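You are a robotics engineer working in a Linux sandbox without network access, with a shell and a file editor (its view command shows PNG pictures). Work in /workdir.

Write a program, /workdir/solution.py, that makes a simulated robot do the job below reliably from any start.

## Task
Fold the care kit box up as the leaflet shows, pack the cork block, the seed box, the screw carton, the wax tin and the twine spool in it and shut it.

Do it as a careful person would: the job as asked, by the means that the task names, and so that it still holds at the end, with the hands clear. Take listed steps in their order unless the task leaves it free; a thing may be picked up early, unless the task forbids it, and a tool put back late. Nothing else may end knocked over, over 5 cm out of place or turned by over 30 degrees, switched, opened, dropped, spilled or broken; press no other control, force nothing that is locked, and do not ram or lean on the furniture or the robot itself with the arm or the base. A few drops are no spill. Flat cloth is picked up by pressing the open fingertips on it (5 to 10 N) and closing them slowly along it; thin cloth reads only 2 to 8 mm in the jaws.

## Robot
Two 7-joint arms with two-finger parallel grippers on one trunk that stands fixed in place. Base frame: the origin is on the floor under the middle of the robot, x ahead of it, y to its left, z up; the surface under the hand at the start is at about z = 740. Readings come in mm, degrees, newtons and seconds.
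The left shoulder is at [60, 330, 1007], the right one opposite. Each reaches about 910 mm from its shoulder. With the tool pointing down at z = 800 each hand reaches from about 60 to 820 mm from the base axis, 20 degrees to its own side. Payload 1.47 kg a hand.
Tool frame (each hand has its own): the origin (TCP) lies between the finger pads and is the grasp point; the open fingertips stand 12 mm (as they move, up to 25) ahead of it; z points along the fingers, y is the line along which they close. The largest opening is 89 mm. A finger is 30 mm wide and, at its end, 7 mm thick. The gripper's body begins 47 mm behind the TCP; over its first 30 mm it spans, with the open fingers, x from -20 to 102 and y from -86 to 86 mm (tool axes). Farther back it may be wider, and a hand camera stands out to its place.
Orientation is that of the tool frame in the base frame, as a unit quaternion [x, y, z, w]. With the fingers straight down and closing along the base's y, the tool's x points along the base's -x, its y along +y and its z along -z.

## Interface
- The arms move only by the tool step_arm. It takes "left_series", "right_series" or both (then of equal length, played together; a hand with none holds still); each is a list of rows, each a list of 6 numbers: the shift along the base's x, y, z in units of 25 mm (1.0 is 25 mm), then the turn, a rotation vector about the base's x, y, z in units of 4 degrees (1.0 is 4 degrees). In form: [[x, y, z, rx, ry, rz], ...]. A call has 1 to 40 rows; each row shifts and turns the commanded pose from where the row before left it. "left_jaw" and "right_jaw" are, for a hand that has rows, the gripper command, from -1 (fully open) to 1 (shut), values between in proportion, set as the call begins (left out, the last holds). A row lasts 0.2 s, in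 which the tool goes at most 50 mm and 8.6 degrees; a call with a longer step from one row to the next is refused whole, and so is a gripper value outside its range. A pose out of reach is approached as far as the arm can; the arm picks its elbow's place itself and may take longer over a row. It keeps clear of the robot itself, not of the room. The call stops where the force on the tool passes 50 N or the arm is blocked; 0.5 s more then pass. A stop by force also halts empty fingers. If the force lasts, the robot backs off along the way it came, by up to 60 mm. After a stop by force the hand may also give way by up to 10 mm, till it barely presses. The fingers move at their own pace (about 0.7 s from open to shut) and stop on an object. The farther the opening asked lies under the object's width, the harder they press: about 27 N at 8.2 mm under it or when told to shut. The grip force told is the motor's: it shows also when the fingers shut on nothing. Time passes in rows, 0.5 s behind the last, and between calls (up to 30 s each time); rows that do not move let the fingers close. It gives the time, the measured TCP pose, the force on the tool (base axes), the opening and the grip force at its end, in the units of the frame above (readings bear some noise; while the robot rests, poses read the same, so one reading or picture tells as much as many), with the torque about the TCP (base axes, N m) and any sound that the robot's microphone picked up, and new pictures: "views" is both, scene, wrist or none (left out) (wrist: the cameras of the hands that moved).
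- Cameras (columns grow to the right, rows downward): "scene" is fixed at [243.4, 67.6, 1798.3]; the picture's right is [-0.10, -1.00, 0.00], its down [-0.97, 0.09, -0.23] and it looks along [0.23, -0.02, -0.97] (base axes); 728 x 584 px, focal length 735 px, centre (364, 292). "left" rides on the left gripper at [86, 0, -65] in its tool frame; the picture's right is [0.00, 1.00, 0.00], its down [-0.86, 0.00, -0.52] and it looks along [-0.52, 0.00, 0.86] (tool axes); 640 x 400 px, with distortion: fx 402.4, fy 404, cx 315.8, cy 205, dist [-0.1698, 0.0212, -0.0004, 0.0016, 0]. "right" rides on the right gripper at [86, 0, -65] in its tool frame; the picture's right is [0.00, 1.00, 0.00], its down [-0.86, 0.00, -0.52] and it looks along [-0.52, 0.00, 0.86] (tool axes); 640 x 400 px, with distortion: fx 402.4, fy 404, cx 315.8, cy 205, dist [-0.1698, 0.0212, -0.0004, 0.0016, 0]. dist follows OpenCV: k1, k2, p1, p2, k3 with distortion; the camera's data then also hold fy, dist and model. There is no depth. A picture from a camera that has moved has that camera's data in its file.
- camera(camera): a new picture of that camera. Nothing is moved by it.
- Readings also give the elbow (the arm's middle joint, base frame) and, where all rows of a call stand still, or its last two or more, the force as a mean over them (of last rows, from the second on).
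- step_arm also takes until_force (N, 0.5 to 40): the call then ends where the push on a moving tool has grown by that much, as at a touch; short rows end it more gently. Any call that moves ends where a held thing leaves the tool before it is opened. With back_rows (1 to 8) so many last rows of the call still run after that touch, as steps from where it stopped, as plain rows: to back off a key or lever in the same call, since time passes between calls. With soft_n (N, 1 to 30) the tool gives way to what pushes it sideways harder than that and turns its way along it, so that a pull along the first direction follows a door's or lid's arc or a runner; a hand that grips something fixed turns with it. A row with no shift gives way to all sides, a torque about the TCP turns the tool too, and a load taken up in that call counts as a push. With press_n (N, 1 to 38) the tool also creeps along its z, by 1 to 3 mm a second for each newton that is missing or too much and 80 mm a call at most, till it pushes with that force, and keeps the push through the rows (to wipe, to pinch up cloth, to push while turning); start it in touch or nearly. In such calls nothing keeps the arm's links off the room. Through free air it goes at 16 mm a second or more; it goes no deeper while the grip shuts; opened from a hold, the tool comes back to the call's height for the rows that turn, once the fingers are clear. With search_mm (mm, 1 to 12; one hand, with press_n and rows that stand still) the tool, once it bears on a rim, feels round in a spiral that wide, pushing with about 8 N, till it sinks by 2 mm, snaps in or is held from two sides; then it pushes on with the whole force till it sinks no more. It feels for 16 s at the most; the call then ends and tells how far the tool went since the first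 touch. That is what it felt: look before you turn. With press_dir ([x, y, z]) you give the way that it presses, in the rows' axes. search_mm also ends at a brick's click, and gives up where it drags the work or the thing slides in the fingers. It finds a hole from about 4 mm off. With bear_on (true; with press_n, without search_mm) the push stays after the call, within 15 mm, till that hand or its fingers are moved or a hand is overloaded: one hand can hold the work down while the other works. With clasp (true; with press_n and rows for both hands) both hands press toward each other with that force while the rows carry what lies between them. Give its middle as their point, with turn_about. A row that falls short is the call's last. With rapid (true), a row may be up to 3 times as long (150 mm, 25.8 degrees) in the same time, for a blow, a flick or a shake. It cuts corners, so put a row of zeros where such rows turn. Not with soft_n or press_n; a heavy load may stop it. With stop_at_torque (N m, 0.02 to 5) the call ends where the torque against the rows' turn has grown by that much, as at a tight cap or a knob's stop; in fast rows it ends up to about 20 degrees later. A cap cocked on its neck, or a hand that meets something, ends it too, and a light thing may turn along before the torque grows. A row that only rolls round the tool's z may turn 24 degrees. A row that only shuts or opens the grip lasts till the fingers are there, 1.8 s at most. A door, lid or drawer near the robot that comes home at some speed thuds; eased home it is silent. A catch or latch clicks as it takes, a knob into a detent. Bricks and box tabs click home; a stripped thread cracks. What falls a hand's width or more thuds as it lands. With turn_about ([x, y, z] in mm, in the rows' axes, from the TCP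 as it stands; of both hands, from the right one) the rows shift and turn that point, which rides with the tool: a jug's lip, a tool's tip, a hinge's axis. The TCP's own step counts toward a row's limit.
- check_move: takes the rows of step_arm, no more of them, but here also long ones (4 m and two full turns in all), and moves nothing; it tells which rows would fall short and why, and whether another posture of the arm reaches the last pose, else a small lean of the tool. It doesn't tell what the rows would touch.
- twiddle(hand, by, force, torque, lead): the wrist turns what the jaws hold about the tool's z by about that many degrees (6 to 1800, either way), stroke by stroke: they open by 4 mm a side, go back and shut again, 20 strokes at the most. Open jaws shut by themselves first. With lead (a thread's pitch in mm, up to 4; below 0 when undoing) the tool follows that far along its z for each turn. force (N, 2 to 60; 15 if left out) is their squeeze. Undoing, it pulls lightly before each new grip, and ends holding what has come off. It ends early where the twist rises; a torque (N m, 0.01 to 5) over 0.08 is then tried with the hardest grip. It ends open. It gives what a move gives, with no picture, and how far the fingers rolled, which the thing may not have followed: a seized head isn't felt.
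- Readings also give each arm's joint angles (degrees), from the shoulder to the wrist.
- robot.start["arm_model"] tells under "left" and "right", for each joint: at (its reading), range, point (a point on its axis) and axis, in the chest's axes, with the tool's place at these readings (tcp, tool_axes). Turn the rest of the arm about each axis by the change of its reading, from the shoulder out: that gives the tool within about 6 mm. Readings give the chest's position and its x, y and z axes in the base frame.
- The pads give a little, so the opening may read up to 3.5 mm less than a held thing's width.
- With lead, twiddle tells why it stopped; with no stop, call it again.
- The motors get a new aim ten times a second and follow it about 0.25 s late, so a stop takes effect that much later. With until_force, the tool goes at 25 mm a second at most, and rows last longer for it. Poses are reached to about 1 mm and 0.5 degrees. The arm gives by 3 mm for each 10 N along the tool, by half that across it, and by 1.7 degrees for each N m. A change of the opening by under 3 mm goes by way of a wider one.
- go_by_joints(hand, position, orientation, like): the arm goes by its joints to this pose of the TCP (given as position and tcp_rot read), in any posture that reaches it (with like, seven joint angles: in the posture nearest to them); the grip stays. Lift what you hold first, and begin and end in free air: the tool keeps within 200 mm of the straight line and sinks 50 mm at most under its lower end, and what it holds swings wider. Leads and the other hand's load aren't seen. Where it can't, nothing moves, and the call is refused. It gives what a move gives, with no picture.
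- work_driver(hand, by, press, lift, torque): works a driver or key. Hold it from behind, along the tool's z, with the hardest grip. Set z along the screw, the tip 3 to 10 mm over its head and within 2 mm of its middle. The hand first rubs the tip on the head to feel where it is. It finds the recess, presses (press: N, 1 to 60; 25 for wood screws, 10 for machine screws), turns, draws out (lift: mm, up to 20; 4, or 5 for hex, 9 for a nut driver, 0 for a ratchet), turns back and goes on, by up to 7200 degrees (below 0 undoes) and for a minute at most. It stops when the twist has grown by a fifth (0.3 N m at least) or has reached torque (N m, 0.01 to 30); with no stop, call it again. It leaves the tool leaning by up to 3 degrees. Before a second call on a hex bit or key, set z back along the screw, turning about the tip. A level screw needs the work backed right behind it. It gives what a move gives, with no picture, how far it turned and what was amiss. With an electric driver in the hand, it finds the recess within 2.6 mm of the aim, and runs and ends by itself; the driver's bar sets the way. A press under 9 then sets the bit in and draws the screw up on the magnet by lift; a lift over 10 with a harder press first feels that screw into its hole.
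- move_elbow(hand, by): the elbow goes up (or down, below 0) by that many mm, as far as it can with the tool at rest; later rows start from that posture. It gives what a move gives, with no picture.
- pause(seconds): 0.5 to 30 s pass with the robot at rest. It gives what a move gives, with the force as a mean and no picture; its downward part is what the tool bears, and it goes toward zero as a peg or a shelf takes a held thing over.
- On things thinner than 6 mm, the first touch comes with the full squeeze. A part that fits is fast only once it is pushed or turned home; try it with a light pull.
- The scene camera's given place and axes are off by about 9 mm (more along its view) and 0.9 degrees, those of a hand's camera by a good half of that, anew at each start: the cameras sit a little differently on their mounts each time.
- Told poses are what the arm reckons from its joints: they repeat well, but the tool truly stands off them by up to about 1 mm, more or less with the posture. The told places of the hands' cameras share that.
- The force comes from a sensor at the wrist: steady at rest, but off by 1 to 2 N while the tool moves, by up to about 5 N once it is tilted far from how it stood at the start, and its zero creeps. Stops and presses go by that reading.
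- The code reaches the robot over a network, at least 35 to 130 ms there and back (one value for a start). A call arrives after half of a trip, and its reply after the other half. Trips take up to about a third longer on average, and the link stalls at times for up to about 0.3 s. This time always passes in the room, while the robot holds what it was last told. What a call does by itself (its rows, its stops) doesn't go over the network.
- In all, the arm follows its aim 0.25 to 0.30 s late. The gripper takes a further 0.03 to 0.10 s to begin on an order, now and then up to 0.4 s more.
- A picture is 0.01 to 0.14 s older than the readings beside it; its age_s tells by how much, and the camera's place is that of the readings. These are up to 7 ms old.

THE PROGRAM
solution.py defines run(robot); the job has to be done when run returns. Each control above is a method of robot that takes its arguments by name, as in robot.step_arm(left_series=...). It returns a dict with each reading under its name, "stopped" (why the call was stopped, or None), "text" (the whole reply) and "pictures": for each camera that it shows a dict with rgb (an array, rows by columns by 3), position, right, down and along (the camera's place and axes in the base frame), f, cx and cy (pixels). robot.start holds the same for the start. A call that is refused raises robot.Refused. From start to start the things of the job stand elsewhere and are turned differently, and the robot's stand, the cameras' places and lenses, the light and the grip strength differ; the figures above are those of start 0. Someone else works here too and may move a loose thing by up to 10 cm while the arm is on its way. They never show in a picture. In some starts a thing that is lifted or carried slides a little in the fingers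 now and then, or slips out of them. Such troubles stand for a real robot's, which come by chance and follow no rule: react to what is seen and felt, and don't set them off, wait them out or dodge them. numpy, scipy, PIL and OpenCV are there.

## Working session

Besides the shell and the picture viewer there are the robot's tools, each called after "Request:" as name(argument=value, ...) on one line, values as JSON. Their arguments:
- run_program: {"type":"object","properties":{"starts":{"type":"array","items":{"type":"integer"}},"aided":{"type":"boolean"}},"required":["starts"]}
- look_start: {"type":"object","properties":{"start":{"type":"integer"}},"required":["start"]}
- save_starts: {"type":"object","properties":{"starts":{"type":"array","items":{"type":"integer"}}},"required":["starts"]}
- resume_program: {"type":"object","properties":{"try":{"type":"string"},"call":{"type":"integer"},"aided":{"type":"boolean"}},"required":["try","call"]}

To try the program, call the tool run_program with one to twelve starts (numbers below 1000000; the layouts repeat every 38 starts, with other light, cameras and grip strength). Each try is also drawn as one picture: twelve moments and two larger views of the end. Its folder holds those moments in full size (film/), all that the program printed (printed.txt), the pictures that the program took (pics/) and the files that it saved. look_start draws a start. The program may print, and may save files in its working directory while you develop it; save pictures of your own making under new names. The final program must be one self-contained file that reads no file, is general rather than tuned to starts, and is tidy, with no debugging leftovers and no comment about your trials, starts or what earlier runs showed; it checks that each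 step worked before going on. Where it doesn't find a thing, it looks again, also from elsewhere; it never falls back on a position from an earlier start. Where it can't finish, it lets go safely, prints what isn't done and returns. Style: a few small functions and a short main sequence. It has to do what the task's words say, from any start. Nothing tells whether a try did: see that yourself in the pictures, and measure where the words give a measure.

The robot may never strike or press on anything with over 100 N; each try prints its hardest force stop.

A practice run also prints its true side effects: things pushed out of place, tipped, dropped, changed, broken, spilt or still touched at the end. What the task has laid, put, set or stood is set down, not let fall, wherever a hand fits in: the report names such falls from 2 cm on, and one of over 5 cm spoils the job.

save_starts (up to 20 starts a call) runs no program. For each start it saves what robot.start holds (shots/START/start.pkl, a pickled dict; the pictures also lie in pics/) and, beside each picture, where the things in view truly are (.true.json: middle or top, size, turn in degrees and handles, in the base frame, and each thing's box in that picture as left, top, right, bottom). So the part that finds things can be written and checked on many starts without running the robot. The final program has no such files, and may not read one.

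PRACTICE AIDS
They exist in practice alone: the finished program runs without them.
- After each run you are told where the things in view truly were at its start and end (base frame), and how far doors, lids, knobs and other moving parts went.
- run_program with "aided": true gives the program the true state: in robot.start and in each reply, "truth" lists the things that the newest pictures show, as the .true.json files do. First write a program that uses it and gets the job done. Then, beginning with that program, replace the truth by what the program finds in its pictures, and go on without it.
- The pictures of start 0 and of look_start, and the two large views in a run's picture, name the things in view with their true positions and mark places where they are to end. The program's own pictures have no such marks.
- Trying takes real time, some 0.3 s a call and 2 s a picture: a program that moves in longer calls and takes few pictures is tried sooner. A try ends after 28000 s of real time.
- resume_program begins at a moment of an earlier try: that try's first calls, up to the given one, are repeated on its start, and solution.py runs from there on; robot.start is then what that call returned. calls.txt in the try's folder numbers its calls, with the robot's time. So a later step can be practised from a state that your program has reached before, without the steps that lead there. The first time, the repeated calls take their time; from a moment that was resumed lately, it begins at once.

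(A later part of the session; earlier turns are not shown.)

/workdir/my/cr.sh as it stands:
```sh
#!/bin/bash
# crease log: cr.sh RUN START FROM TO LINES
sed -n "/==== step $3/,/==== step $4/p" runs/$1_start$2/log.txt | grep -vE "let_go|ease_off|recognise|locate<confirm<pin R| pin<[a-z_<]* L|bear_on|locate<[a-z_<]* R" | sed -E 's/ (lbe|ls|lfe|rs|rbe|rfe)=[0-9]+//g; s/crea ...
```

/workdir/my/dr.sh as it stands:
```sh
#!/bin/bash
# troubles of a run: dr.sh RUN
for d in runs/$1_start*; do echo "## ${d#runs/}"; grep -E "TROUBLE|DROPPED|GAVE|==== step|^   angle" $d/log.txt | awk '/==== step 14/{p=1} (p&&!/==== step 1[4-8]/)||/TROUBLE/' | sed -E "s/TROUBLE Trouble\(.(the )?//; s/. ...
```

Request:
run_program(starts=[51,86,164,174,175,177,170,196], aided=true)

```text
start 51: the program ran to its end; ended at 814 s after 444 calls; force stops 0; side effects: none; picture: runs/078_start51/film.png
truly, at the start (base frame, mm): care kit box middle [586.0, -117.0, 741.0], turned -65.0 degrees; cork block middle [585.0, 235.0, 763.0], turned 165.0 degrees; care kit box inside top [587.0, -117.0, 743.0], turned -65.0 degrees; seed box middle [602.0, 135.0, 762.0], turned 166.0 degrees; screw carton middle [512.0, 166.0, 765.0], turned 157.0 degrees; wax tin middle [658.0, 306.0, 763.0], turned 162.0 degrees; twine spool middle [567.0, 336.0, 767.0], turned 162.0 degrees; care kit box left front ear middle [445.0, -48.0, 741.0], turned to 0.0 degrees (shut 90.0, open 0.0); care kit box front wall middle [499.0, -158.0, 741.0], turned to -0.0 degrees (shut 90.0, open 0.0); care kit box wall top middle [476.0, -169.0, 741.0], turned to -0.0 degrees (shut 90.0, open 0.0); care kit box inner wall middle [454.0, -179.0, 741.0], turned to -0.0 degrees (shut 90.0, open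 0.0); care kit box left side middle [533.0, -6.0, 741.0], turned to 0.0 degrees (shut 90.0, open 0.0); care kit box right front ear middle [549.0, -270.0, 741.0], turned to -0.0 degrees (shut 90.0, open 0.0); care kit box left back ear middle [620.0, 34.0, 741.0], turned to 0.0 degrees (shut 90.0, open 0.0); care kit box back wall middle [672.0, -77.0, 741.0], turned to -0.0 degrees (shut 90.0, open 0.0); care kit box right side middle [638.0, -229.0, 741.0], turned to 0.0 degrees (shut 90.0, open 0.0)
truly, at the end (base frame, mm): care kit box middle [495.0, -141.0, 741.0], turned -90.0 degrees; cork block middle [475.0, -198.0, 754.0], turned -180.0 degrees; care kit box inside top [497.0, -141.0, 743.0], turned -90.0 degrees; seed box middle [472.0, -140.0, 753.0], turned -179.0 degrees; screw carton middle [471.0, -83.0, 756.0], turned 0.0 degrees; wax tin middle [533.0, -153.0, 754.0], turned 113.0 degrees; twine spool middle [536.0, -87.0, 758.0], turned 101.0 degrees; care kit box right lid wing middle [499.0, -238.0, 767.0], turned to 89.8 degrees (shut 90.0, open 0.0); care kit box right side middle [495.0, -243.0, 763.0], turned to 89.3 degrees (shut 90.0, open 0.0); care kit box right back ear middle [566.0, -218.0, 763.0], turned to 89.8 degrees (shut 90.0, open 0.0); care kit box lid middle [501.0, -141.0, 783.0], turned to 93.2 degrees (shut 90.0, open 0.0); care kit box wall top middle [424.0, -141.0, 785.0], turned to 86.0 degrees (shut 90.0, open 0.0); care kit box lid flap middle [432.0, -141.0, 764.0], turned to 86.6 degrees (shut 90.0, open 0.0); care kit box inner wall middle [428.0, -141.0, 764.0], turned to 93.1 degrees (shut 90.0, open 0.0); care kit box back wall middle [570.0, -141.0, 763.0], turned to 88.2 degrees (shut 90.0, open 0.0);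 care kit box front wall middle [421.0, -141.0, 763.0], turned to 89.3 degrees (shut 90.0, open 0.0)
truly, parts that move: care kit box left front ear turns from 90 (shut) to 0 (open) degrees: 0 at the start, -22 to 149.2 on the way, 89.5 at the end; care kit box front wall turns from 90 (shut) to 0 (open) degrees: -0 at the start, -0 to 90.6 on the way, 89.3 at the end; care kit box wall top turns from 90 (shut) to 0 (open) degrees: -0 at the start, -0 to 129.8 on the way, 86 at the end; care kit box inner wall turns from 90 (shut) to 0 (open) degrees: -0 at the start, -0 to 108.6 on the way, 93.1 at the end; care kit box left side turns from 90 (shut) to 0 (open) degrees: 0 at the start, -0.1 to 143.9 on the way, 88.9 at the end; care kit box right front ear turns from 90 (shut) to 0 (open) degrees: -0 at the start, -25.2 to 146.5 on the way, 89.5 at the end; care kit box left back ear turns from 90 (shut) to 0 (open) degrees: 0 at the start, -21.9 to 163.9 on the way, 90 at the end; care kit box back wall turns from 90 (shut) to 0 (open) degrees: -0 at the start, -0.2 to 90.7 on the way, 88.2 at the end
The box is folded, packed and shut.

start 86: the program ran to its end; ended at 719 s after 439 calls; force stops 2, the hardest at 61 N; side effects: none; picture: runs/078_start86/film.png
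truly, at the start (base frame, mm): care kit box middle [533.0, -159.0, 741.0], turned -76.0 degrees; cork block middle [538.0, 192.0, 763.0], turned 22.0 degrees; care kit box inside top [534.0, -158.0, 743.0], turned -76.0 degrees; seed box middle [463.0, 261.0, 762.0], turned 23.0 degrees; screw carton middle [555.0, 291.0, 765.0], turned 14.0 degrees; wax tin middle [522.0, 91.0, 763.0], turned 19.0 degrees; twine spool middle [613.0, 122.0, 767.0], turned 19.0 degrees; care kit box front wall middle [440.0, -183.0, 741.0], turned to -0.0 degrees (shut 90.0, open 0.0); care kit box wall top middle [416.0, -189.0, 741.0], turned to -0.0 degrees (shut 90.0, open 0.0); care kit box inner wall middle [392.0, -195.0, 741.0], turned to -0.0 degrees (shut 90.0, open 0.0); care kit box left front ear middle [407.0, -64.0, 741.0], turned to -0.0 degrees (shut 90.0, open 0.0); care kit box left side middle [502.0, -40.0, 741.0], turned to 0.0 degrees (shut 90.0, open 0.0); goods board middle [539.0, 190.0, 746.0], turned 19.0 degrees; care kit box right front ear middle [468.0, -302.0, 741.0], turned to -0.0 degrees (shut 90.0, open 0.0); care kit box back wall middle [625.0, -135.0, 741.0], turned to -0.0 degrees (shut 90.0, open 0.0); care kit box right side middle [563.0, -278.0, 741.0], turned to 0.0 degrees (shut 90.0, open 0.0)
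truly, at the end (base frame, mm): care kit box middle [378.0, -45.0, 741.0], turned -106.0 degrees; cork block middle [538.0, 192.0, 763.0], turned 22.0 degrees; care kit box inside top [379.0, -45.0, 743.0], turned -106.0 degrees; seed box middle [463.0, 261.0, 762.0], turned 23.0 degrees; screw carton middle [555.0, 291.0, 765.0], turned 14.0 degrees; wax tin middle [522.0, 91.0, 763.0], turned 19.0 degrees; twine spool middle [613.0, 122.0, 767.0], turned 19.0 degrees; care kit box inner wall middle [303.0, -23.0, 789.0], turned to 64.9 degrees (shut 90.0, open 0.0); care kit box left lid wing middle [550.0, 6.0, 827.0], turned to 88.6 degrees (shut 90.0, open 0.0); care kit box left side middle [407.0, 55.0, 763.0], turned to 83.9 degrees (shut 90.0, open 0.0); care kit box left back ear middle [467.0, 12.0, 765.0], turned to 92.3 degrees (shut 90.0, open 0.0); care kit box lid middle [531.0, -90.0, 813.0], turned to 6.4 degrees (shut 90.0, open 0.0); care kit box left front ear middle [328.0, 50.0, 766.0], turned to 83.0 degrees (shut 90.0, open 0.0); care kit box lid flap middle [575.0, -103.0, 876.0], turned to 66.6 degrees (shut 90.0, open 0.0); care kit box wall top middle [283.0, -17.0, 780.0], turned to 43.4 degrees (shut 90.0, open 0.0); care kit box back wall middle [466.0, -71.0, 754.0], turned to 35.8 degrees (shut 90.0, open 0.0)
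truly, parts that move: care kit box front wall turns from 90 (shut) to 0 (open) degrees: -0 at the start, -0 to 101.4 on the way, 54.4 at the end; care kit box wall top turns from 90 (shut) to 0 (open) degrees: -0 at the start, -0 to 78.8 on the way, 43.4 at the end; care kit box inner wall turns from 90 (shut) to 0 (open) degrees: -0 at the start, -0 to 120.1 on the way, 64.9 at the end; care kit box left front ear turns from 90 (shut) to 0 (open) degrees: -0 at the start, -25.3 to 148.3 on the way, 83 at the end; care kit box left side turns from 90 (shut) to 0 (open) degrees: 0 at the start, -0.1 to 145.1 on the way, 83.9 at the end; care kit box right front ear turns from 90 (shut) to 0 (open) degrees: -0 at the start, -19.1 to 152.3 on the way, 89.6 at the end; care kit box back wall turns from 90 (shut) to 0 (open) degrees: -0 at the start, -0.2 to 40.4 on the way, 35.8 at the end; care kit box right side turns from 90 (shut) to 0 (open) degrees: 0 at the start, -0.1 to 142.9 on the way, 87.5 at the end
Stopped: the box is not to be seen. Not done: raising the back wall; packing the cork block; packing the seed box; packing the screw carton; packing the wax tin; packing the twine spool; shutting the lid.

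start 164: the program ran to its end; ended at 737 s after 401 calls; force stops 0; side effects: none; picture: runs/078_start164/film.png
truly, at the start (base frame, mm): care kit box middle [464.0, -236.0, 741.0], turned -106.0 degrees; cork block middle [522.0, 90.0, 763.0], turned -1.0 degrees; care kit box inside top [466.0, -236.0, 743.0], turned -106.0 degrees; seed box middle [480.0, 183.0, 762.0], turned 0.0 degrees; screw carton middle [576.0, 175.0, 765.0], turned -9.0 degrees; wax tin middle [469.0, 3.0, 763.0], turned -4.0 degrees; twine spool middle [564.0, -3.0, 767.0], turned -4.0 degrees; goods board middle [522.0, 88.0, 746.0], turned -4.0 degrees; care kit box front wall middle [372.0, -209.0, 741.0], turned to -0.0 degrees (shut 90.0, open 0.0); care kit box wall top middle [348.0, -202.0, 741.0], turned to -0.0 degrees (shut 90.0, open 0.0); care kit box left front ear middle [404.0, -91.0, 741.0], turned to -0.0 degrees (shut 90.0, open 0.0); care kit box inner wall middle [325.0, -196.0, 741.0], turned to -0.0 degrees (shut 90.0, open 0.0); care kit box left side middle [498.0, -118.0, 741.0], turned to 0.0 degrees (shut 90.0, open 0.0); care kit box back wall middle [556.0, -263.0, 741.0], turned to -0.0 degrees (shut 90.0, open 0.0); care kit box right front ear middle [336.0, -327.0, 741.0], turned to -0.0 degrees (shut 90.0, open 0.0); care kit box right side middle [430.0, -354.0, 741.0], turned to 0.0 degrees (shut 90.0, open 0.0)
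truly, at the end (base frame, mm): care kit box middle [470.0, -222.0, 741.0], turned -90.0 degrees; cork block middle [448.0, -279.0, 754.0], turned 1.0 degrees; care kit box inside top [471.0, -222.0, 743.0], turned -90.0 degrees; seed box middle [449.0, -222.0, 753.0], turned 0.0 degrees; screw carton middle [447.0, -165.0, 756.0], turned 0.0 degrees; wax tin middle [508.0, -233.0, 754.0], turned -25.0 degrees; twine spool middle [512.0, -168.0, 758.0], turned -23.0 degrees; care kit box right lid wing middle [473.0, -319.0, 767.0], turned to 87.4 degrees (shut 90.0, open 0.0); care kit box right side middle [470.0, -323.0, 763.0], turned to 89.3 degrees (shut 90.0, open 0.0); care kit box right back ear middle [540.0, -299.0, 763.0], turned to 90.7 degrees (shut 90.0, open 0.0); care kit box lid middle [475.0, -222.0, 783.0], turned to 92.5 degrees (shut 90.0, open 0.0); care kit box wall top middle [399.0, -222.0, 785.0], turned to 82.7 degrees (shut 90.0, open 0.0); care kit box lid flap middle [406.0, -222.0, 764.0], turned to 87.4 degrees (shut 90.0, open 0.0); care kit box inner wall middle [402.0, -222.0, 764.0], turned to 96.3 degrees (shut 90.0, open 0.0); care kit box back wall middle [544.0, -221.0, 763.0], turned to 88.9 degrees (shut 90.0, open 0.0); care kit box front wall middle [395.0, -222.0, 763.0], turned to 89.4 degrees (shut 90.0, open 0.0)
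truly, parts that move: care kit box front wall turns from 90 (shut) to 0 (open) degrees: -0 at the start, -0 to 90.5 on the way, 89.4 at the end; care kit box wall top turns from 90 (shut) to 0 (open) degrees: -0 at the start, -0 to 110.5 on the way, 82.7 at the end; care kit box left front ear turns from 90 (shut) to 0 (open) degrees: -0 at the start, -22.4 to 150.4 on the way, 89.5 at the end; care kit box inner wall turns from 90 (shut) to 0 (open) degrees: -0 at the start, -0 to 107.9 on the way, 96.3 at the end; care kit box left side turns from 90 (shut) to 0 (open) degrees: 0 at the start, -0.1 to 144 on the way, 88.7 at the end; care kit box back wall turns from 90 (shut) to 0 (open) degrees: -0 at the start, -0.2 to 90.7 on the way, 88.9 at the end; care kit box right front ear turns from 90 (shut) to 0 (open) degrees: -0 at the start, -21.8 to 150.9 on the way, 89.5 at the end; care kit box right side turns from 90 (shut) to 0 (open) degrees: 0 at the start, 0 to 143.9 on the way, 89.3 at the end
The box is folded, packed and shut.

start 174: the program ran to its end; ended at 737 s after 407 calls; force stops 0; side effects: none; picture: runs/078_start174/film.png
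truly, at the start (base frame, mm): care kit box middle [556.0, -148.0, 741.0], turned -110.0 degrees; cork block middle [558.0, 196.0, 763.0], turned 165.0 degrees; care kit box inside top [557.0, -148.0, 743.0], turned -110.0 degrees; seed box middle [576.0, 96.0, 762.0], turned 166.0 degrees; screw carton middle [485.0, 127.0, 765.0], turned 157.0 degrees; wax tin middle [631.0, 267.0, 763.0], turned 162.0 degrees; twine spool middle [540.0, 297.0, 767.0], turned 162.0 degrees; care kit box wall top middle [442.0, -107.0, 741.0], turned to -0.0 degrees (shut 90.0, open 0.0); care kit box front wall middle [466.0, -115.0, 741.0], turned to -0.0 degrees (shut 90.0, open 0.0); care kit box inner wall middle [419.0, -98.0, 741.0], turned to 0.0 degrees (shut 90.0, open 0.0); care kit box right front ear middle [422.0, -230.0, 741.0], turned to -0.0 degrees (shut 90.0, open 0.0); care kit box right side middle [514.0, -264.0, 741.0], turned to 0.0 degrees (shut 90.0, open 0.0); care kit box left front ear middle [506.0, 1.0, 741.0], turned to -0.0 degrees (shut 90.0, open 0.0); care kit box left side middle [598.0, -32.0, 741.0], turned to 0.0 degrees (shut 90.0, open 0.0); care kit box back wall middle [646.0, -180.0, 741.0], turned to -0.0 degrees (shut 90.0, open 0.0); care kit box right back ear middle [603.0, -296.0, 741.0], turned to 0.0 degrees (shut 90.0, open 0.0)
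truly, at the end (base frame, mm): care kit box middle [469.0, -141.0, 741.0], turned -90.0 degrees; cork block middle [444.0, -198.0, 754.0], turned 0.0 degrees; care kit box inside top [471.0, -141.0, 743.0], turned -90.0 degrees; seed box middle [445.0, -140.0, 753.0], turned 179.0 degrees; screw carton middle [446.0, -81.0, 756.0], turned 0.0 degrees; wax tin middle [507.0, -152.0, 754.0], turned 112.0 degrees; twine spool middle [510.0, -85.0, 758.0], turned 112.0 degrees; care kit box right lid wing middle [474.0, -238.0, 767.0], turned to 89.6 degrees (shut 90.0, open 0.0); care kit box right side middle [469.0, -243.0, 763.0], turned to 89.4 degrees (shut 90.0, open 0.0); care kit box right back ear middle [540.0, -218.0, 763.0], turned to 90.5 degrees (shut 90.0, open 0.0); care kit box lid middle [476.0, -141.0, 783.0], turned to 93.7 degrees (shut 90.0, open 0.0); care kit box wall top middle [398.0, -141.0, 785.0], turned to 84.2 degrees (shut 90.0, open 0.0); care kit box lid flap middle [407.0, -141.0, 765.0], turned to 85.9 degrees (shut 90.0, open 0.0); care kit box inner wall middle [402.0, -141.0, 764.0], turned to 94.8 degrees (shut 90.0, open 0.0); care kit box front wall middle [395.0, -141.0, 763.0], turned to 89.3 degrees (shut 90.0, open 0.0); care kit box back wall middle [545.0, -141.0, 763.0], turned to 87.3 degrees (shut 90.0, open 0.0)
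truly, parts that move: care kit box wall top turns from 90 (shut) to 0 (open) degrees: -0 at the start, -0 to 127.9 on the way, 84.2 at the end; care kit box front wall turns from 90 (shut) to 0 (open) degrees: -0 at the start, -0 to 90.5 on the way, 89.3 at the end; care kit box inner wall turns from 90 (shut) to 0 (open) degrees: 0 at the start, 0 to 107.6 on the way, 94.8 at the end; care kit box right front ear turns from 90 (shut) to 0 (open) degrees: -0 at the start, -26.3 to 147.8 on the way, 89.5 at the end; care kit box right side turns from 90 (shut) to 0 (open) degrees: 0 at the start, 0 to 145.5 on the way, 89.4 at the end; care kit box left front ear turns from 90 (shut) to 0 (open) degrees: -0 at the start, -16.9 to 150.2 on the way, 89.5 at the end; care kit box left side turns from 90 (shut) to 0 (open) degrees: 0 at the start, -0.1 to 142.1 on the way, 88.8 at the end; care kit box back wall turns from 90 (shut) to 0 (open) degrees: -0 at the start, -0.2 to 90.7 on the way, 87.3 at the end
The box is folded, packed and shut.

start 175: the program ran to its end; ended at 896 s after 475 calls; force stops 0; side effects: none; picture: runs/078_start175/film.png
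truly, at the start (base frame, mm): care kit box middle [570.0, -20.0, 741.0], turned -110.0 degrees; cork block middle [553.0, 329.0, 763.0], turned 3.0 degrees; care kit box inside top [571.0, -20.0, 743.0], turned -110.0 degrees; seed box middle [504.0, 418.0, 762.0], turned 4.0 degrees; screw carton middle [600.0, 417.0, 765.0], turned -5.0 degrees; wax tin middle [505.0, 238.0, 763.0], turned 0.0 degrees; twine spool middle [601.0, 239.0, 767.0], turned 0.0 degrees; care kit box right front ear middle [436.0, -103.0, 741.0], turned to -0.0 degrees (shut 90.0, open 0.0); care kit box right side middle [528.0, -136.0, 741.0], turned to 0.0 degrees (shut 90.0, open 0.0); care kit box front wall middle [479.0, 12.0, 741.0], turned to -0.0 degrees (shut 90.0, open 0.0); care kit box wall top middle [456.0, 21.0, 741.0], turned to -0.0 degrees (shut 90.0, open 0.0); goods board middle [553.0, 327.0, 746.0], turned 0.0 degrees; care kit box inner wall middle [433.0, 29.0, 741.0], turned to 0.0 degrees (shut 90.0, open 0.0); care kit box right back ear middle [618.0, -167.0, 741.0], turned to 0.0 degrees (shut 90.0, open 0.0); care kit box back wall middle [660.0, -52.0, 741.0], turned to -0.0 degrees (shut 90.0, open 0.0); care kit box left front ear middle [519.0, 129.0, 741.0], turned to -0.0 degrees (shut 90.0, open 0.0)
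truly, at the end (base frame, mm): care kit box middle [470.0, -140.0, 741.0], turned -90.0 degrees; cork block middle [450.0, -197.0, 754.0], turned 0.0 degrees; care kit box inside top [472.0, -140.0, 743.0], turned -90.0 degrees; seed box middle [453.0, -139.0, 753.0], turned 180.0 degrees; screw carton middle [448.0, -83.0, 756.0], turned 0.0 degrees; wax tin middle [512.0, -152.0, 754.0], turned -40.0 degrees; twine spool middle [515.0, -85.0, 758.0], turned -50.0 degrees; care kit box right lid wing middle [474.0, -238.0, 768.0], turned to 88.3 degrees (shut 90.0, open 0.0); care kit box right side middle [470.0, -242.0, 763.0], turned to 89.2 degrees (shut 90.0, open 0.0); care kit box right back ear middle [540.0, -218.0, 763.0], turned to 91.6 degrees (shut 90.0, open 0.0); care kit box lid middle [477.0, -140.0, 784.0], turned to 93.0 degrees (shut 90.0, open 0.0); care kit box wall top middle [399.0, -140.0, 785.0], turned to 85.8 degrees (shut 90.0, open 0.0); care kit box lid flap middle [407.0, -140.0, 766.0], turned to 86.6 degrees (shut 90.0, open 0.0); care kit box inner wall middle [403.0, -140.0, 764.0], turned to 93.2 degrees (shut 90.0, open 0.0); care kit box back wall middle [545.0, -141.0, 763.0], turned to 87.4 degrees (shut 90.0, open 0.0); care kit box front wall middle [396.0, -140.0, 763.0], turned to 89.3 degrees (shut 90.0, open 0.0)
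truly, parts that move: care kit box right front ear turns from 90 (shut) to 0 (open) degrees: -0 at the start, -23.1 to 148.9 on the way, 89.5 at the end; care kit box right side turns from 90 (shut) to 0 (open) degrees: 0 at the start, -0.1 to 144.3 on the way, 89.2 at the end; care kit box front wall turns from 90 (shut) to 0 (open) degrees: -0 at the start, -0.1 to 90.5 on the way, 89.3 at the end; care kit box wall top turns from 90 (shut) to 0 (open) degrees: -0 at the start, -0 to 128.4 on the way, 85.8 at the end; care kit box inner wall turns from 90 (shut) to 0 (open) degrees: 0 at the start, 0 to 107.4 on the way, 93.2 at the end; care kit box right back ear turns from 90 (shut) to 0 (open) degrees: 0 at the start, -23 to 165.9 on the way, 91.6 at the end; care kit box back wall turns from 90 (shut) to 0 (open) degrees: -0 at the start, -0.2 to 90.7 on the way, 87.4 at the end; care kit box left front ear turns from 90 (shut) to 0 (open) degrees: -0 at the start, -17.8 to 149.8 on the way, 89.5 at the end
The box is folded, packed and shut.

start 177: the program ran to its end; ended at 741 s after 406 calls; force stops 0; side effects: none; picture: runs/078_start177/film.png
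truly, at the start (base frame, mm): care kit box middle [622.0, -258.0, 741.0], turned -98.0 degrees; cork block middle [558.0, 137.0, 763.0], turned -25.0 degrees; care kit box inside top [624.0, -258.0, 743.0], turned -98.0 degrees; seed box middle [558.0, 239.0, 762.0], turned -24.0 degrees; screw carton middle [642.0, 192.0, 765.0], turned -33.0 degrees; wax tin middle [473.0, 81.0, 763.0], turned -28.0 degrees; twine spool middle [558.0, 35.0, 767.0], turned -28.0 degrees; goods board middle [557.0, 136.0, 746.0], turned -28.0 degrees; care kit box inner wall middle [479.0, -238.0, 741.0], turned to 0.0 degrees (shut 90.0, open 0.0); care kit box wall top middle [503.0, -241.0, 741.0], turned to -0.0 degrees (shut 90.0, open 0.0); care kit box front wall middle [528.0, -245.0, 741.0], turned to -0.0 degrees (shut 90.0, open 0.0); care kit box left front ear middle [543.0, -123.0, 741.0], turned to -0.0 degrees (shut 90.0, open 0.0); care kit box right front ear middle [508.0, -366.0, 741.0], turned to -0.0 degrees (shut 90.0, open 0.0); care kit box left side middle [640.0, -136.0, 741.0], turned to 0.0 degrees (shut 90.0, open 0.0); care kit box right side middle [605.0, -380.0, 741.0], turned to 0.0 degrees (shut 90.0, open 0.0); care kit box back wall middle [717.0, -272.0, 741.0], turned to -0.0 degrees (shut 90.0, open 0.0)
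truly, at the end (base frame, mm): care kit box middle [470.0, -188.0, 741.0], turned -89.0 degrees; cork block middle [452.0, -247.0, 754.0], turned -178.0 degrees; care kit box inside top [472.0, -188.0, 743.0], turned -89.0 degrees; seed box middle [449.0, -188.0, 753.0], turned -178.0 degrees; screw carton middle [447.0, -132.0, 756.0], turned 1.0 degrees; wax tin middle [510.0, -200.0, 754.0], turned -46.0 degrees; twine spool middle [511.0, -132.0, 758.0], turned -47.0 degrees; care kit box right lid wing middle [477.0, -286.0, 766.0], turned to 87.5 degrees (shut 90.0, open 0.0); care kit box right side middle [472.0, -290.0, 763.0], turned to 89.5 degrees (shut 90.0, open 0.0); care kit box right back ear middle [543.0, -264.0, 763.0], turned to 90.0 degrees (shut 90.0, open 0.0); care kit box lid middle [477.0, -188.0, 782.0], turned to 94.7 degrees (shut 90.0, open 0.0); care kit box wall top middle [399.0, -190.0, 785.0], turned to 85.1 degrees (shut 90.0, open 0.0); care kit box lid flap middle [408.0, -190.0, 762.0], turned to 84.9 degrees (shut 90.0, open 0.0); care kit box inner wall middle [403.0, -190.0, 764.0], turned to 93.9 degrees (shut 90.0, open 0.0); care kit box front wall middle [396.0, -190.0, 763.0], turned to 89.3 degrees (shut 90.0, open 0.0); care kit box back wall middle [545.0, -187.0, 763.0], turned to 87.4 degrees (shut 90.0, open 0.0)
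truly, parts that move: care kit box inner wall turns from 90 (shut) to 0 (open) degrees: 0 at the start, 0 to 109.1 on the way, 93.9 at the end; care kit box wall top turns from 90 (shut) to 0 (open) degrees: -0 at the start, -0 to 128.9 on the way, 85.1 at the end; care kit box front wall turns from 90 (shut) to 0 (open) degrees: -0 at the start, -0 to 90.6 on the way, 89.3 at the end; care kit box left front ear turns from 90 (shut) to 0 (open) degrees: -0 at the start, -19.1 to 146.7 on the way, 89.5 at the end; care kit box right front ear turns from 90 (shut) to 0 (open) degrees: -0 at the start, -19.5 to 151 on the way, 89.5 at the end; care kit box left side turns from 90 (shut) to 0 (open) degrees: 0 at the start, -0.2 to 142.9 on the way, 88.8 at the end; care kit box right side turns from 90 (shut) to 0 (open) degrees: 0 at the start, 0 to 143.1 on the way, 89.5 at the end; care kit box back wall turns from 90 (shut) to 0 (open) degrees: -0 at the start, -0.2 to 90.7 on the way, 87.4 at the end
The box is folded, packed and shut.

start 170: the program ran to its end; ended at 723 s after 403 calls; force stops 0; side effects: none; picture: runs/078_start170/film.png
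truly, at the start (base frame, mm): care kit box middle [448.0, -209.0, 741.0], turned -80.0 degrees; cork block middle [512.0, 111.0, 763.0], turned 18.0 degrees; care kit box inside top [450.0, -209.0, 743.0], turned -80.0 degrees; seed box middle [442.0, 185.0, 762.0], turned 19.0 degrees; screw carton middle [535.0, 208.0, 765.0], turned 10.0 degrees; wax tin middle [489.0, 11.0, 763.0], turned 15.0 degrees; twine spool middle [582.0, 36.0, 767.0], turned 15.0 degrees; care kit box left side middle [427.0, -88.0, 741.0], turned to 0.0 degrees (shut 90.0, open 0.0); care kit box left back ear middle [521.0, -72.0, 741.0], turned to 0.0 degrees (shut 90.0, open 0.0); care kit box back wall middle [543.0, -193.0, 741.0], turned to -0.0 degrees (shut 90.0, open 0.0); care kit box front wall middle [354.0, -225.0, 741.0], turned to -0.0 degrees (shut 90.0, open 0.0); care kit box left front ear middle [331.0, -104.0, 741.0], turned to -0.0 degrees (shut 90.0, open 0.0); care kit box wall top middle [329.0, -229.0, 741.0], turned to -0.0 degrees (shut 90.0, open 0.0); care kit box inner wall middle [305.0, -233.0, 741.0], turned to -0.0 degrees (shut 90.0, open 0.0); goods board middle [513.0, 109.0, 746.0], turned 15.0 degrees; care kit box right side middle [469.0, -330.0, 741.0], turned to 0.0 degrees (shut 90.0, open 0.0)
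truly, at the end (base frame, mm): care kit box middle [470.0, -214.0, 741.0], turned -90.0 degrees; cork block middle [446.0, -269.0, 754.0], turned 0.0 degrees; care kit box inside top [471.0, -214.0, 743.0], turned -90.0 degrees; seed box middle [450.0, -212.0, 753.0], turned 0.0 degrees; screw carton middle [447.0, -155.0, 756.0], turned 0.0 degrees; wax tin middle [509.0, -224.0, 754.0], turned -6.0 degrees; twine spool middle [511.0, -158.0, 758.0], turned -15.0 degrees; care kit box right lid wing middle [474.0, -311.0, 766.0], turned to 89.0 degrees (shut 90.0, open 0.0); care kit box right side middle [469.0, -316.0, 763.0], turned to 89.5 degrees (shut 90.0, open 0.0); care kit box right back ear middle [540.0, -291.0, 763.0], turned to 89.7 degrees (shut 90.0, open 0.0); care kit box lid middle [477.0, -214.0, 783.0], turned to 94.3 degrees (shut 90.0, open 0.0); care kit box wall top middle [399.0, -214.0, 785.0], turned to 84.6 degrees (shut 90.0, open 0.0); care kit box lid flap middle [407.0, -214.0, 763.0], turned to 85.3 degrees (shut 90.0, open 0.0); care kit box inner wall middle [402.0, -214.0, 764.0], turned to 94.4 degrees (shut 90.0, open 0.0); care kit box front wall middle [395.0, -214.0, 763.0], turned to 89.3 degrees (shut 90.0, open 0.0); care kit box back wall middle [545.0, -214.0, 763.0], turned to 87.3 degrees (shut 90.0, open 0.0)
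truly, parts that move: care kit box left side turns from 90 (shut) to 0 (open) degrees: 0 at the start, 0 to 142.9 on the way, 88.8 at the end; care kit box left back ear turns from 90 (shut) to 0 (open) degrees: 0 at the start, -19.2 to 166.6 on the way, 90.2 at the end; care kit box back wall turns from 90 (shut) to 0 (open) degrees: -0 at the start, -0.2 to 90.7 on the way, 87.3 at the end; care kit box front wall turns from 90 (shut) to 0 (open) degrees: -0 at the start, -0 to 90.5 on the way, 89.3 at the end; care kit box left front ear turns from 90 (shut) to 0 (open) degrees: -0 at the start, -19.2 to 149.7 on the way, 89.5 at the end; care kit box wall top turns from 90 (shut) to 0 (open) degrees: -0 at the start, -0 to 127.3 on the way, 84.6 at the end; care kit box inner wall turns from 90 (shut) to 0 (open) degrees: -0 at the start, -0 to 108.1 on the way, 94.4 at the end; care kit box right side turns from 90 (shut) to 0 (open) degrees: 0 at the start, 0 to 144.5 on the way, 89.5 at the end
The box is folded, packed and shut.

start 196: the program ran to its end; ended at 698 s after 389 calls; force stops 0; side effects: none; picture: runs/078_start196/film.png
truly, at the start (base frame, mm): care kit box middle [490.0, -221.0, 741.0], turned -83.0 degrees; cork block middle [534.0, 109.0, 763.0], turned -172.0 degrees; care kit box inside top [492.0, -220.0, 743.0], turned -83.0 degrees; seed box middle [590.0, 24.0, 762.0], turned -171.0 degrees; screw carton middle [494.0, 17.0, 765.0], turned -180.0 degrees; wax tin middle [573.0, 203.0, 763.0], turned -175.0 degrees; twine spool middle [477.0, 194.0, 767.0], turned -175.0 degrees; goods board middle [533.0, 111.0, 746.0], turned -175.0 degrees; care kit box front wall middle [395.0, -232.0, 741.0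], turned to -0.0 degrees (shut 90.0, open 0.0); care kit box wall top middle [370.0, -235.0, 741.0], turned to -0.0 degrees (shut 90.0, open 0.0); care kit box inner wall middle [346.0, -237.0, 741.0], turned to -0.0 degrees (shut 90.0, open 0.0); care kit box left front ear middle [378.0, -110.0, 741.0], turned to -0.0 degrees (shut 90.0, open 0.0); care kit box left side middle [476.0, -98.0, 741.0], turned to 0.0 degrees (shut 90.0, open 0.0); care kit box right front ear middle [407.0, -354.0, 741.0], turned to -0.0 degrees (shut 90.0, open 0.0); care kit box right side middle [504.0, -343.0, 741.0], turned to 0.0 degrees (shut 90.0, open 0.0); care kit box back wall middle [585.0, -210.0, 741.0], turned to -0.0 degrees (shut 90.0, open 0.0)
truly, at the end (base frame, mm): care kit box middle [470.0, -189.0, 741.0], turned -90.0 degrees; cork block middle [447.0, -247.0, 754.0], turned -179.0 degrees; care kit box inside top [471.0, -189.0, 743.0], turned -90.0 degrees; seed box middle [448.0, -189.0, 753.0], turned -180.0 degrees; screw carton middle [447.0, -131.0, 756.0], turned -180.0 degrees; wax tin middle [510.0, -201.0, 754.0], turned 146.0 degrees; twine spool middle [513.0, -135.0, 758.0], turned 146.0 degrees; care kit box right lid wing middle [475.0, -287.0, 766.0], turned to 88.4 degrees (shut 90.0, open 0.0); care kit box right side middle [470.0, -291.0, 763.0], turned to 89.6 degrees (shut 90.0, open 0.0); care kit box right back ear middle [541.0, -266.0, 763.0], turned to 89.3 degrees (shut 90.0, open 0.0); care kit box lid middle [477.0, -189.0, 782.0], turned to 94.9 degrees (shut 90.0, open 0.0); care kit box wall top middle [399.0, -189.0, 785.0], turned to 84.8 degrees (shut 90.0, open 0.0); care kit box lid flap middle [407.0, -189.0, 762.0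], turned to 84.6 degrees (shut 90.0, open 0.0); care kit box inner wall middle [403.0, -189.0, 764.0], turned to 94.2 degrees (shut 90.0, open 0.0); care kit box back wall middle [545.0, -189.0, 763.0], turned to 87.2 degrees (shut 90.0, open 0.0); care kit box front wall middle [395.0, -189.0, 763.0], turned to 89.3 degrees (shut 90.0, open 0.0)
truly, parts that move: care kit box front wall turns from 90 (shut) to 0 (open) degrees: -0 at the start, -0 to 90.5 on the way, 89.3 at the end; care kit box wall top turns from 90 (shut) to 0 (open) degrees: -0 at the start, -0 to 128.1 on the way, 84.8 at the end; care kit box inner wall turns from 90 (shut) to 0 (open) degrees: -0 at the start, -0 to 108.9 on the way, 94.2 at the end; care kit box left front ear turns from 90 (shut) to 0 (open) degrees: -0 at the start, -25.2 to 149 on the way, 89.5 at the end; care kit box left side turns from 90 (shut) to 0 (open) degrees: 0 at the start, -0.1 to 145.1 on the way, 88.8 at the end; care kit box right front ear turns from 90 (shut) to 0 (open) degrees: -0 at the start, -21.5 to 149.4 on the way, 89.5 at the end; care kit box right side turns from 90 (shut) to 0 (open) degrees: 0 at the start, 0 to 143.8 on the way, 89.6 at the end; care kit box back wall turns from 90 (shut) to 0 (open) degrees: -0 at the start, -0.2 to 90.7 on the way, 87.2 at the end
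The box is folded, packed and shut.
```

```bash
cd /workdir; mkdir -p my/src_078; cp src/*.py my/src_078/; my/dr.sh 078; for s in 86 164; do echo "### $s"; my/cr.sh 078 $s 6 8 75 | tail -n +13; done
```

```text
## 078_start164
SHUT@381; angle 93;
## 078_start170
fingers don't get round the (pick);SHUT@383; angle 93;
## 078_start174
SHUT@387; angle 92;
## 078_start175
fingers don't get round the (pick);fingers don't get round the (pick);DRAG;SHUT@455; angle 91;
## 078_start177
SHUT@386; angle 96;
## 078_start196
SHUT@369; angle 95;
## 078_start51
SHUT@424; angle 92;
## 078_start86
wall's top doesn't crease (crease_front_wall);stopped in row 11 (right hand);stopped in row 10 (right hand);inner wall doesn't roll in (roll_inner_wall);box has been moved (confirm);box is not to be seen (locate);box is not to be seen (locate);box is not to be seen (locate);box is not to be seen (locate);box is not to be seen (locate);box is not to be seen (locate);box is not to be seen (locate);box is not to be seen (locate);
### 86
 shows False 1/5
TROUBLE Trouble("the wall's top doesn't crease") cfw
136 box 475.0 -148.0 4.0 fw=43
140 box 475.0 -148.0 4.0 fw=43
141 cfw R [-183.1 -24.9 95. ] F[-0.5 0. 0. ]
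 shows False 1/5
142 push_inner_wall<cfw R [-71.7 -44.7 73.6] F[-5.2 0.7 1. ]
143 push_inner_wall<cfw L [46.3 73.3 3. ] F[-0.4 2.3 3.8] R [-38.3 -44. 54.1] F[-1.2 0.3 5.1] g0.0 !! stopped in row 11 
TROUBLE Trouble('stopped in row 11 (right hand): the force on the tool passed its limit at 61 N (the readings are from a
149 box 479.0 -149.0 6.0 iw=7 fw=54
153 box 479.0 -149.0 6.0 fw=54
154 cfw R [-184.5 -24.7 96.4] F[-0. 0.9 0.2]
 shows False 0/5
155 push_inner_wall<cfw R [-70.2 -44.6 73.5] F[-1.8 -0. 0.8]
156 push_inner_wall<cfw L [46.9 71.3 2.7] F[-0.4 2. 2.2] R [-40.7 -44. 56.3] F[-0.3 -0.4 5.2] g0.0 !! stopped in row 10 
TROUBLE Trouble('stopped in row 10 (right hand): the force on the tool passed its limit at 58 N (the readings are from a
162 box 481.0 -150.0 6.0 iw=21 fw=55
166 box 481.0 -150.0 6.0 fw=55
167 cfw R [-183.2 -25.2 96.8] F[-0.4 0.6 0.5]
 shows False 1/5
168 push_inner_wall<cfw R [-70.8 -44.7 73.6] F[-0.8 0.1 1. ]
169 push_inner_wall<cfw R [-32.5 -42.5 43.2] F[-3. 1.1 26. ]
170 push_inner_wall<cfw R [-43.1 -46.9 98.1] F[-0. 0.5 0.6]
==== step 7 locking the front wall after call 170 t 310.8 12:59:06
174 raise_elbow<look<locate R [ 58.9 -130.1 146.2] F[-0.1 0.3 0.4]
175 box 481.0 -150.0 6.0 iw=40 fw=55 wt=25
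179 raise_elbow<look<locate R [ 60.6 -129.9 146.4] F[0.5 0.6 1. ]
180 box 481.0 -150.0 6.0 fw=55 iw=40
181 raise_front_wall R [-102.4 -53.7 1.8] F[0. 1.9 2.9] g88.9
182 raise_front_wall R [-91.8 -54.5 -1.4] F[0. 0.1 4.3] g64.0
 shows False 0/5
183 raise_front_wall R [-68.7 -54.2 16.7] F[-1.2 -0.4 0.7] g64.0
184 raise_front_wall R [-59.1 -54. 29.8] F[-1.8 1.4 1.2] g64.4
185 raise_front_wall R [-45.5 -54.5 6.7] F[-1.8 0.1 3.8] g64.8
186 raise_front_wall R [-44.3 -54.1 -2.6] F[-1.8 -0.2 6.3] g64.8
189 locate<roll_inner_wall L [ 59.8 129.6 146.9] F[-0.6 1.2 -1. ]
190 look<locate<roll_inner_wall PIC left box 481.0 -151.0 6.0 fw=88 iw=46 wt=26
191 roll_inner_wall L [-66.7 100.3 99.6] F[-0. 0.7 -1. ] g50.0
192 roll_inner_wall L [-65.9 77.4 71.5] F[-0. 0.9 -0.6] g50.0
193 roll_inner_wall L [-62.6 75.5 9.7] F[ 9.4 1.4 10.7] g54.9
194 roll_inner_wall L [-64.2 75.8 5.5] F[ 9.5 0.3 14.2] g52.8
195 roll_inner_wall L [-68.4 75.2 4.4] F[ 5.8 -0.1 16.6] g44.1
TROUBLE Trouble("the inner wall doesn't roll in") roll_inner_wall
203 box 503.0 -143.0 10.0 iw=65 fw=55 wt=22
TROUBLE Trouble('the box has been moved') confirm<pin<raise_front_wall
206 slide_blank<place_blank L [198.6 114. 18.3] F[-0.4 1.1 -0.9] R [ 197. -114. 19.] F[0.5 0.4 0.2] g0.0
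207 slide_blank<place_blank L [198.1 113.4 6. ] F[ 0.1 0.5 -0.9] R [ 198.2 -113.4 5.2] F[0.6 0.2 0.1] g0.0
208 slide_blank<place_blank L [199.8 112.8 2.3] F[-3.2 3. 12.2] R [ 200.1 -113.9 2.6] F[-5.3 0.1 13.2] g0.0
209 slide_blank<place_blank L [199.8 112.8 2.2] F[-4.2 3.9 14.1] R [ 200.2 -113.8 2.5] F[-6.8 0.4 15. ] g0.0
210 slide_blank<place_blank L [198. 108.7 2.5] F[ 3. 5.8 12.4] R [ 185.8 -118.8 2.8] F[ 5.7 2.5 11.1] g0.0
211 slide_blank<place_blank L [191.7 100.9 2.5] F[ 3.3 6. 13.6] R [ 167.6 -125.7 2.6] F[ 6.4 2.6 13.1] g0.0
212 slide_blank<place_blank L [184.6 93.1 2.3] F[ 3.7 5.3 13.4] R [ 147.8 -132. 2.5] F[ 6.4 2.2 13.9] g0.0
213 slide_blank<place_blank L [181.3 90.4 2.4] F[ 3.6 5.9 13.4] R [ 141.4 -134. 2.5] F[ 7. 2. 14.4] g0.0
214 rise<slide_blank<place_blank L [198.3 114.5 52.5] F[-0.1 1.1 -0.8] R [ 197.7 -113.9 52. ] F[ 0.1 0.1 -0.4] g0.0
216 box 475.0 -145.0 4.0
217 slide_blank<place_blank L [197.5 114.1 18.4] F[ 0.2 1.1 -0.3] R [ 199.2 -113.3 18.5] F[0.4 0.3 0.4] g0.0
218 slide_blank<place_blank L [198.1 114.2 5.7] F[ 0. 0.7 -0.6] R [ 197. -114.2 5.2] F[0. 0.3 0.7] g0.0
219 slide_blank<place_blank L [199.8 114.2 2.5] F[-3.8 4.4 12.8] R [ 198.2 -114.7 2.6] F[-6.7 -0.8 15.1] g0.0
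220 slide_blank<place_blank L [199.8 114.1 2.5] F[-6.1 5.9 15.2] R [ 198.3 -114.7 2.6] F[-6. -0.8 13.9] g0.0
221 slide_blank<place_blank L [198.9 112. 2.3] F[ 3.3 5. 10.6] R [ 188.3 -117.2 2.7] F[ 4.7 1.6 10.7] g0.0
222 slide_blank<place_blank L [197.5 111. 2.5] F[ 4. 4.9 11.9] R [ 183.7 -118.4 2.8] F[ 6.3 1.3 12.6] g0.0
223 rise<slide_blank<place_blank L [197.9 114.7 53.1] F[-0.2 0.7 -0.7] R [ 198. -114. 54.1] F[0.1 0.1 0.8] g0.0
225 box 469.0 -144.0 2.0
### 164
 shows True 3/5
 shows False 3/17
==== step 7 locking the front wall after call 128 t 224.5 12:55:29
132 box 467.0 -244.0 0.0 fw=23
136 box 467.0 -244.0 0.0 fw=23
137 raise_front_wall R [-100.6 -53.9 1.8] F[-0.4 -0.4 0. ] g88.8
138 raise_front_wall R [-93.2 -54.3 -1.8] F[-0.6 -0.9 1.8] g64.0
 shows True 3/5
139 press<raise_front_wall R [-57.1 -54.1 24.6] F[-3.7 -1.2 -2.1] g64.0
140 raise_front_wall R [-58.1 -53.5 31. ] F[-3.7 0.6 0.2] g64.5
141 raise_front_wall R [-46.1 -54.2 11.4] F[-8.4 -2.3 15.1] g67.6
142 raise_front_wall R [-43. -53.9 -3.4] F[-5.9 -2.4 11.1] g65.5
145 locate<roll_inner_wall L [ 58.8 130.5 143.8] F[0.3 0. 0.1]
146 look<locate<roll_inner_wall PIC left box 467.0 -244.0 0.0 fw=88 iw=6 wt=62
147 roll_inner_wall L [-67.3 100. 100.2] F[ 0.1 0.1 -0.1] g50.4
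148 roll_inner_wall L [-66.2 77.5 71.4] F[ 0.3 0.3 -0.1] g50.4
149 roll_inner_wall L [-68.8 76.9 3.7] F[1.9 0.6 5.4] g51.2
150 roll_inner_wall L [-63.6 76.7 4. ] F[3.1 0.2 5.2] g26.9
151 roll_inner_wall L [-66.3 76.7 4. ] F[0.1 0.7 6.6] g19.9
153 pinch_tabs_home R [-65.7 -54.1 3.4] F[-0.2 -0.3 -0.2] g25.6
154 pinch_tabs_home L [-68.8 76.6 4. ] F[ 1.9 -0.9 -0.7] g9.2 R [-68.8 -54.4 3.3] F[-2. -0. 1.3] g9.2
155 pinch_tabs_home L [-70.3 76.9 4. ] F[ 1.9 -1.2 -0.1] g9.2 R [-70.7 -54.4 3.9] F[-2.2 0.4 -0.2] g9.2
156 pinch_tabs_home L [-71.2 76.4 4.1] F[ 0.1 -0.1 0. ] g35.3 R [-70.7 -54.3 3.9] F[-0.1 -0.4 0. ] g35.3
157 rise<pinch_tabs_home L [-71.5 76.8 65.5] F[0.1 0.1 0.4] g35.3 R [-70.6 -54.3 65.8] F[-0.1 -0.2 -0.3] g35.3
158 lock_front_wall L [ 0. 189.9 145.8] F[ 0.2 0. -0.5] g35.3 R [ 60. -129.7 146.2] F[ 0.1 -0.6 -0.1] g35.3
160 look<locate PIC right box 468.0 -244.0 0.0 wt=78
 shows True 14/14
==== step 8 squaring the left back ear after call 160 t 276.5 12:57:54
```

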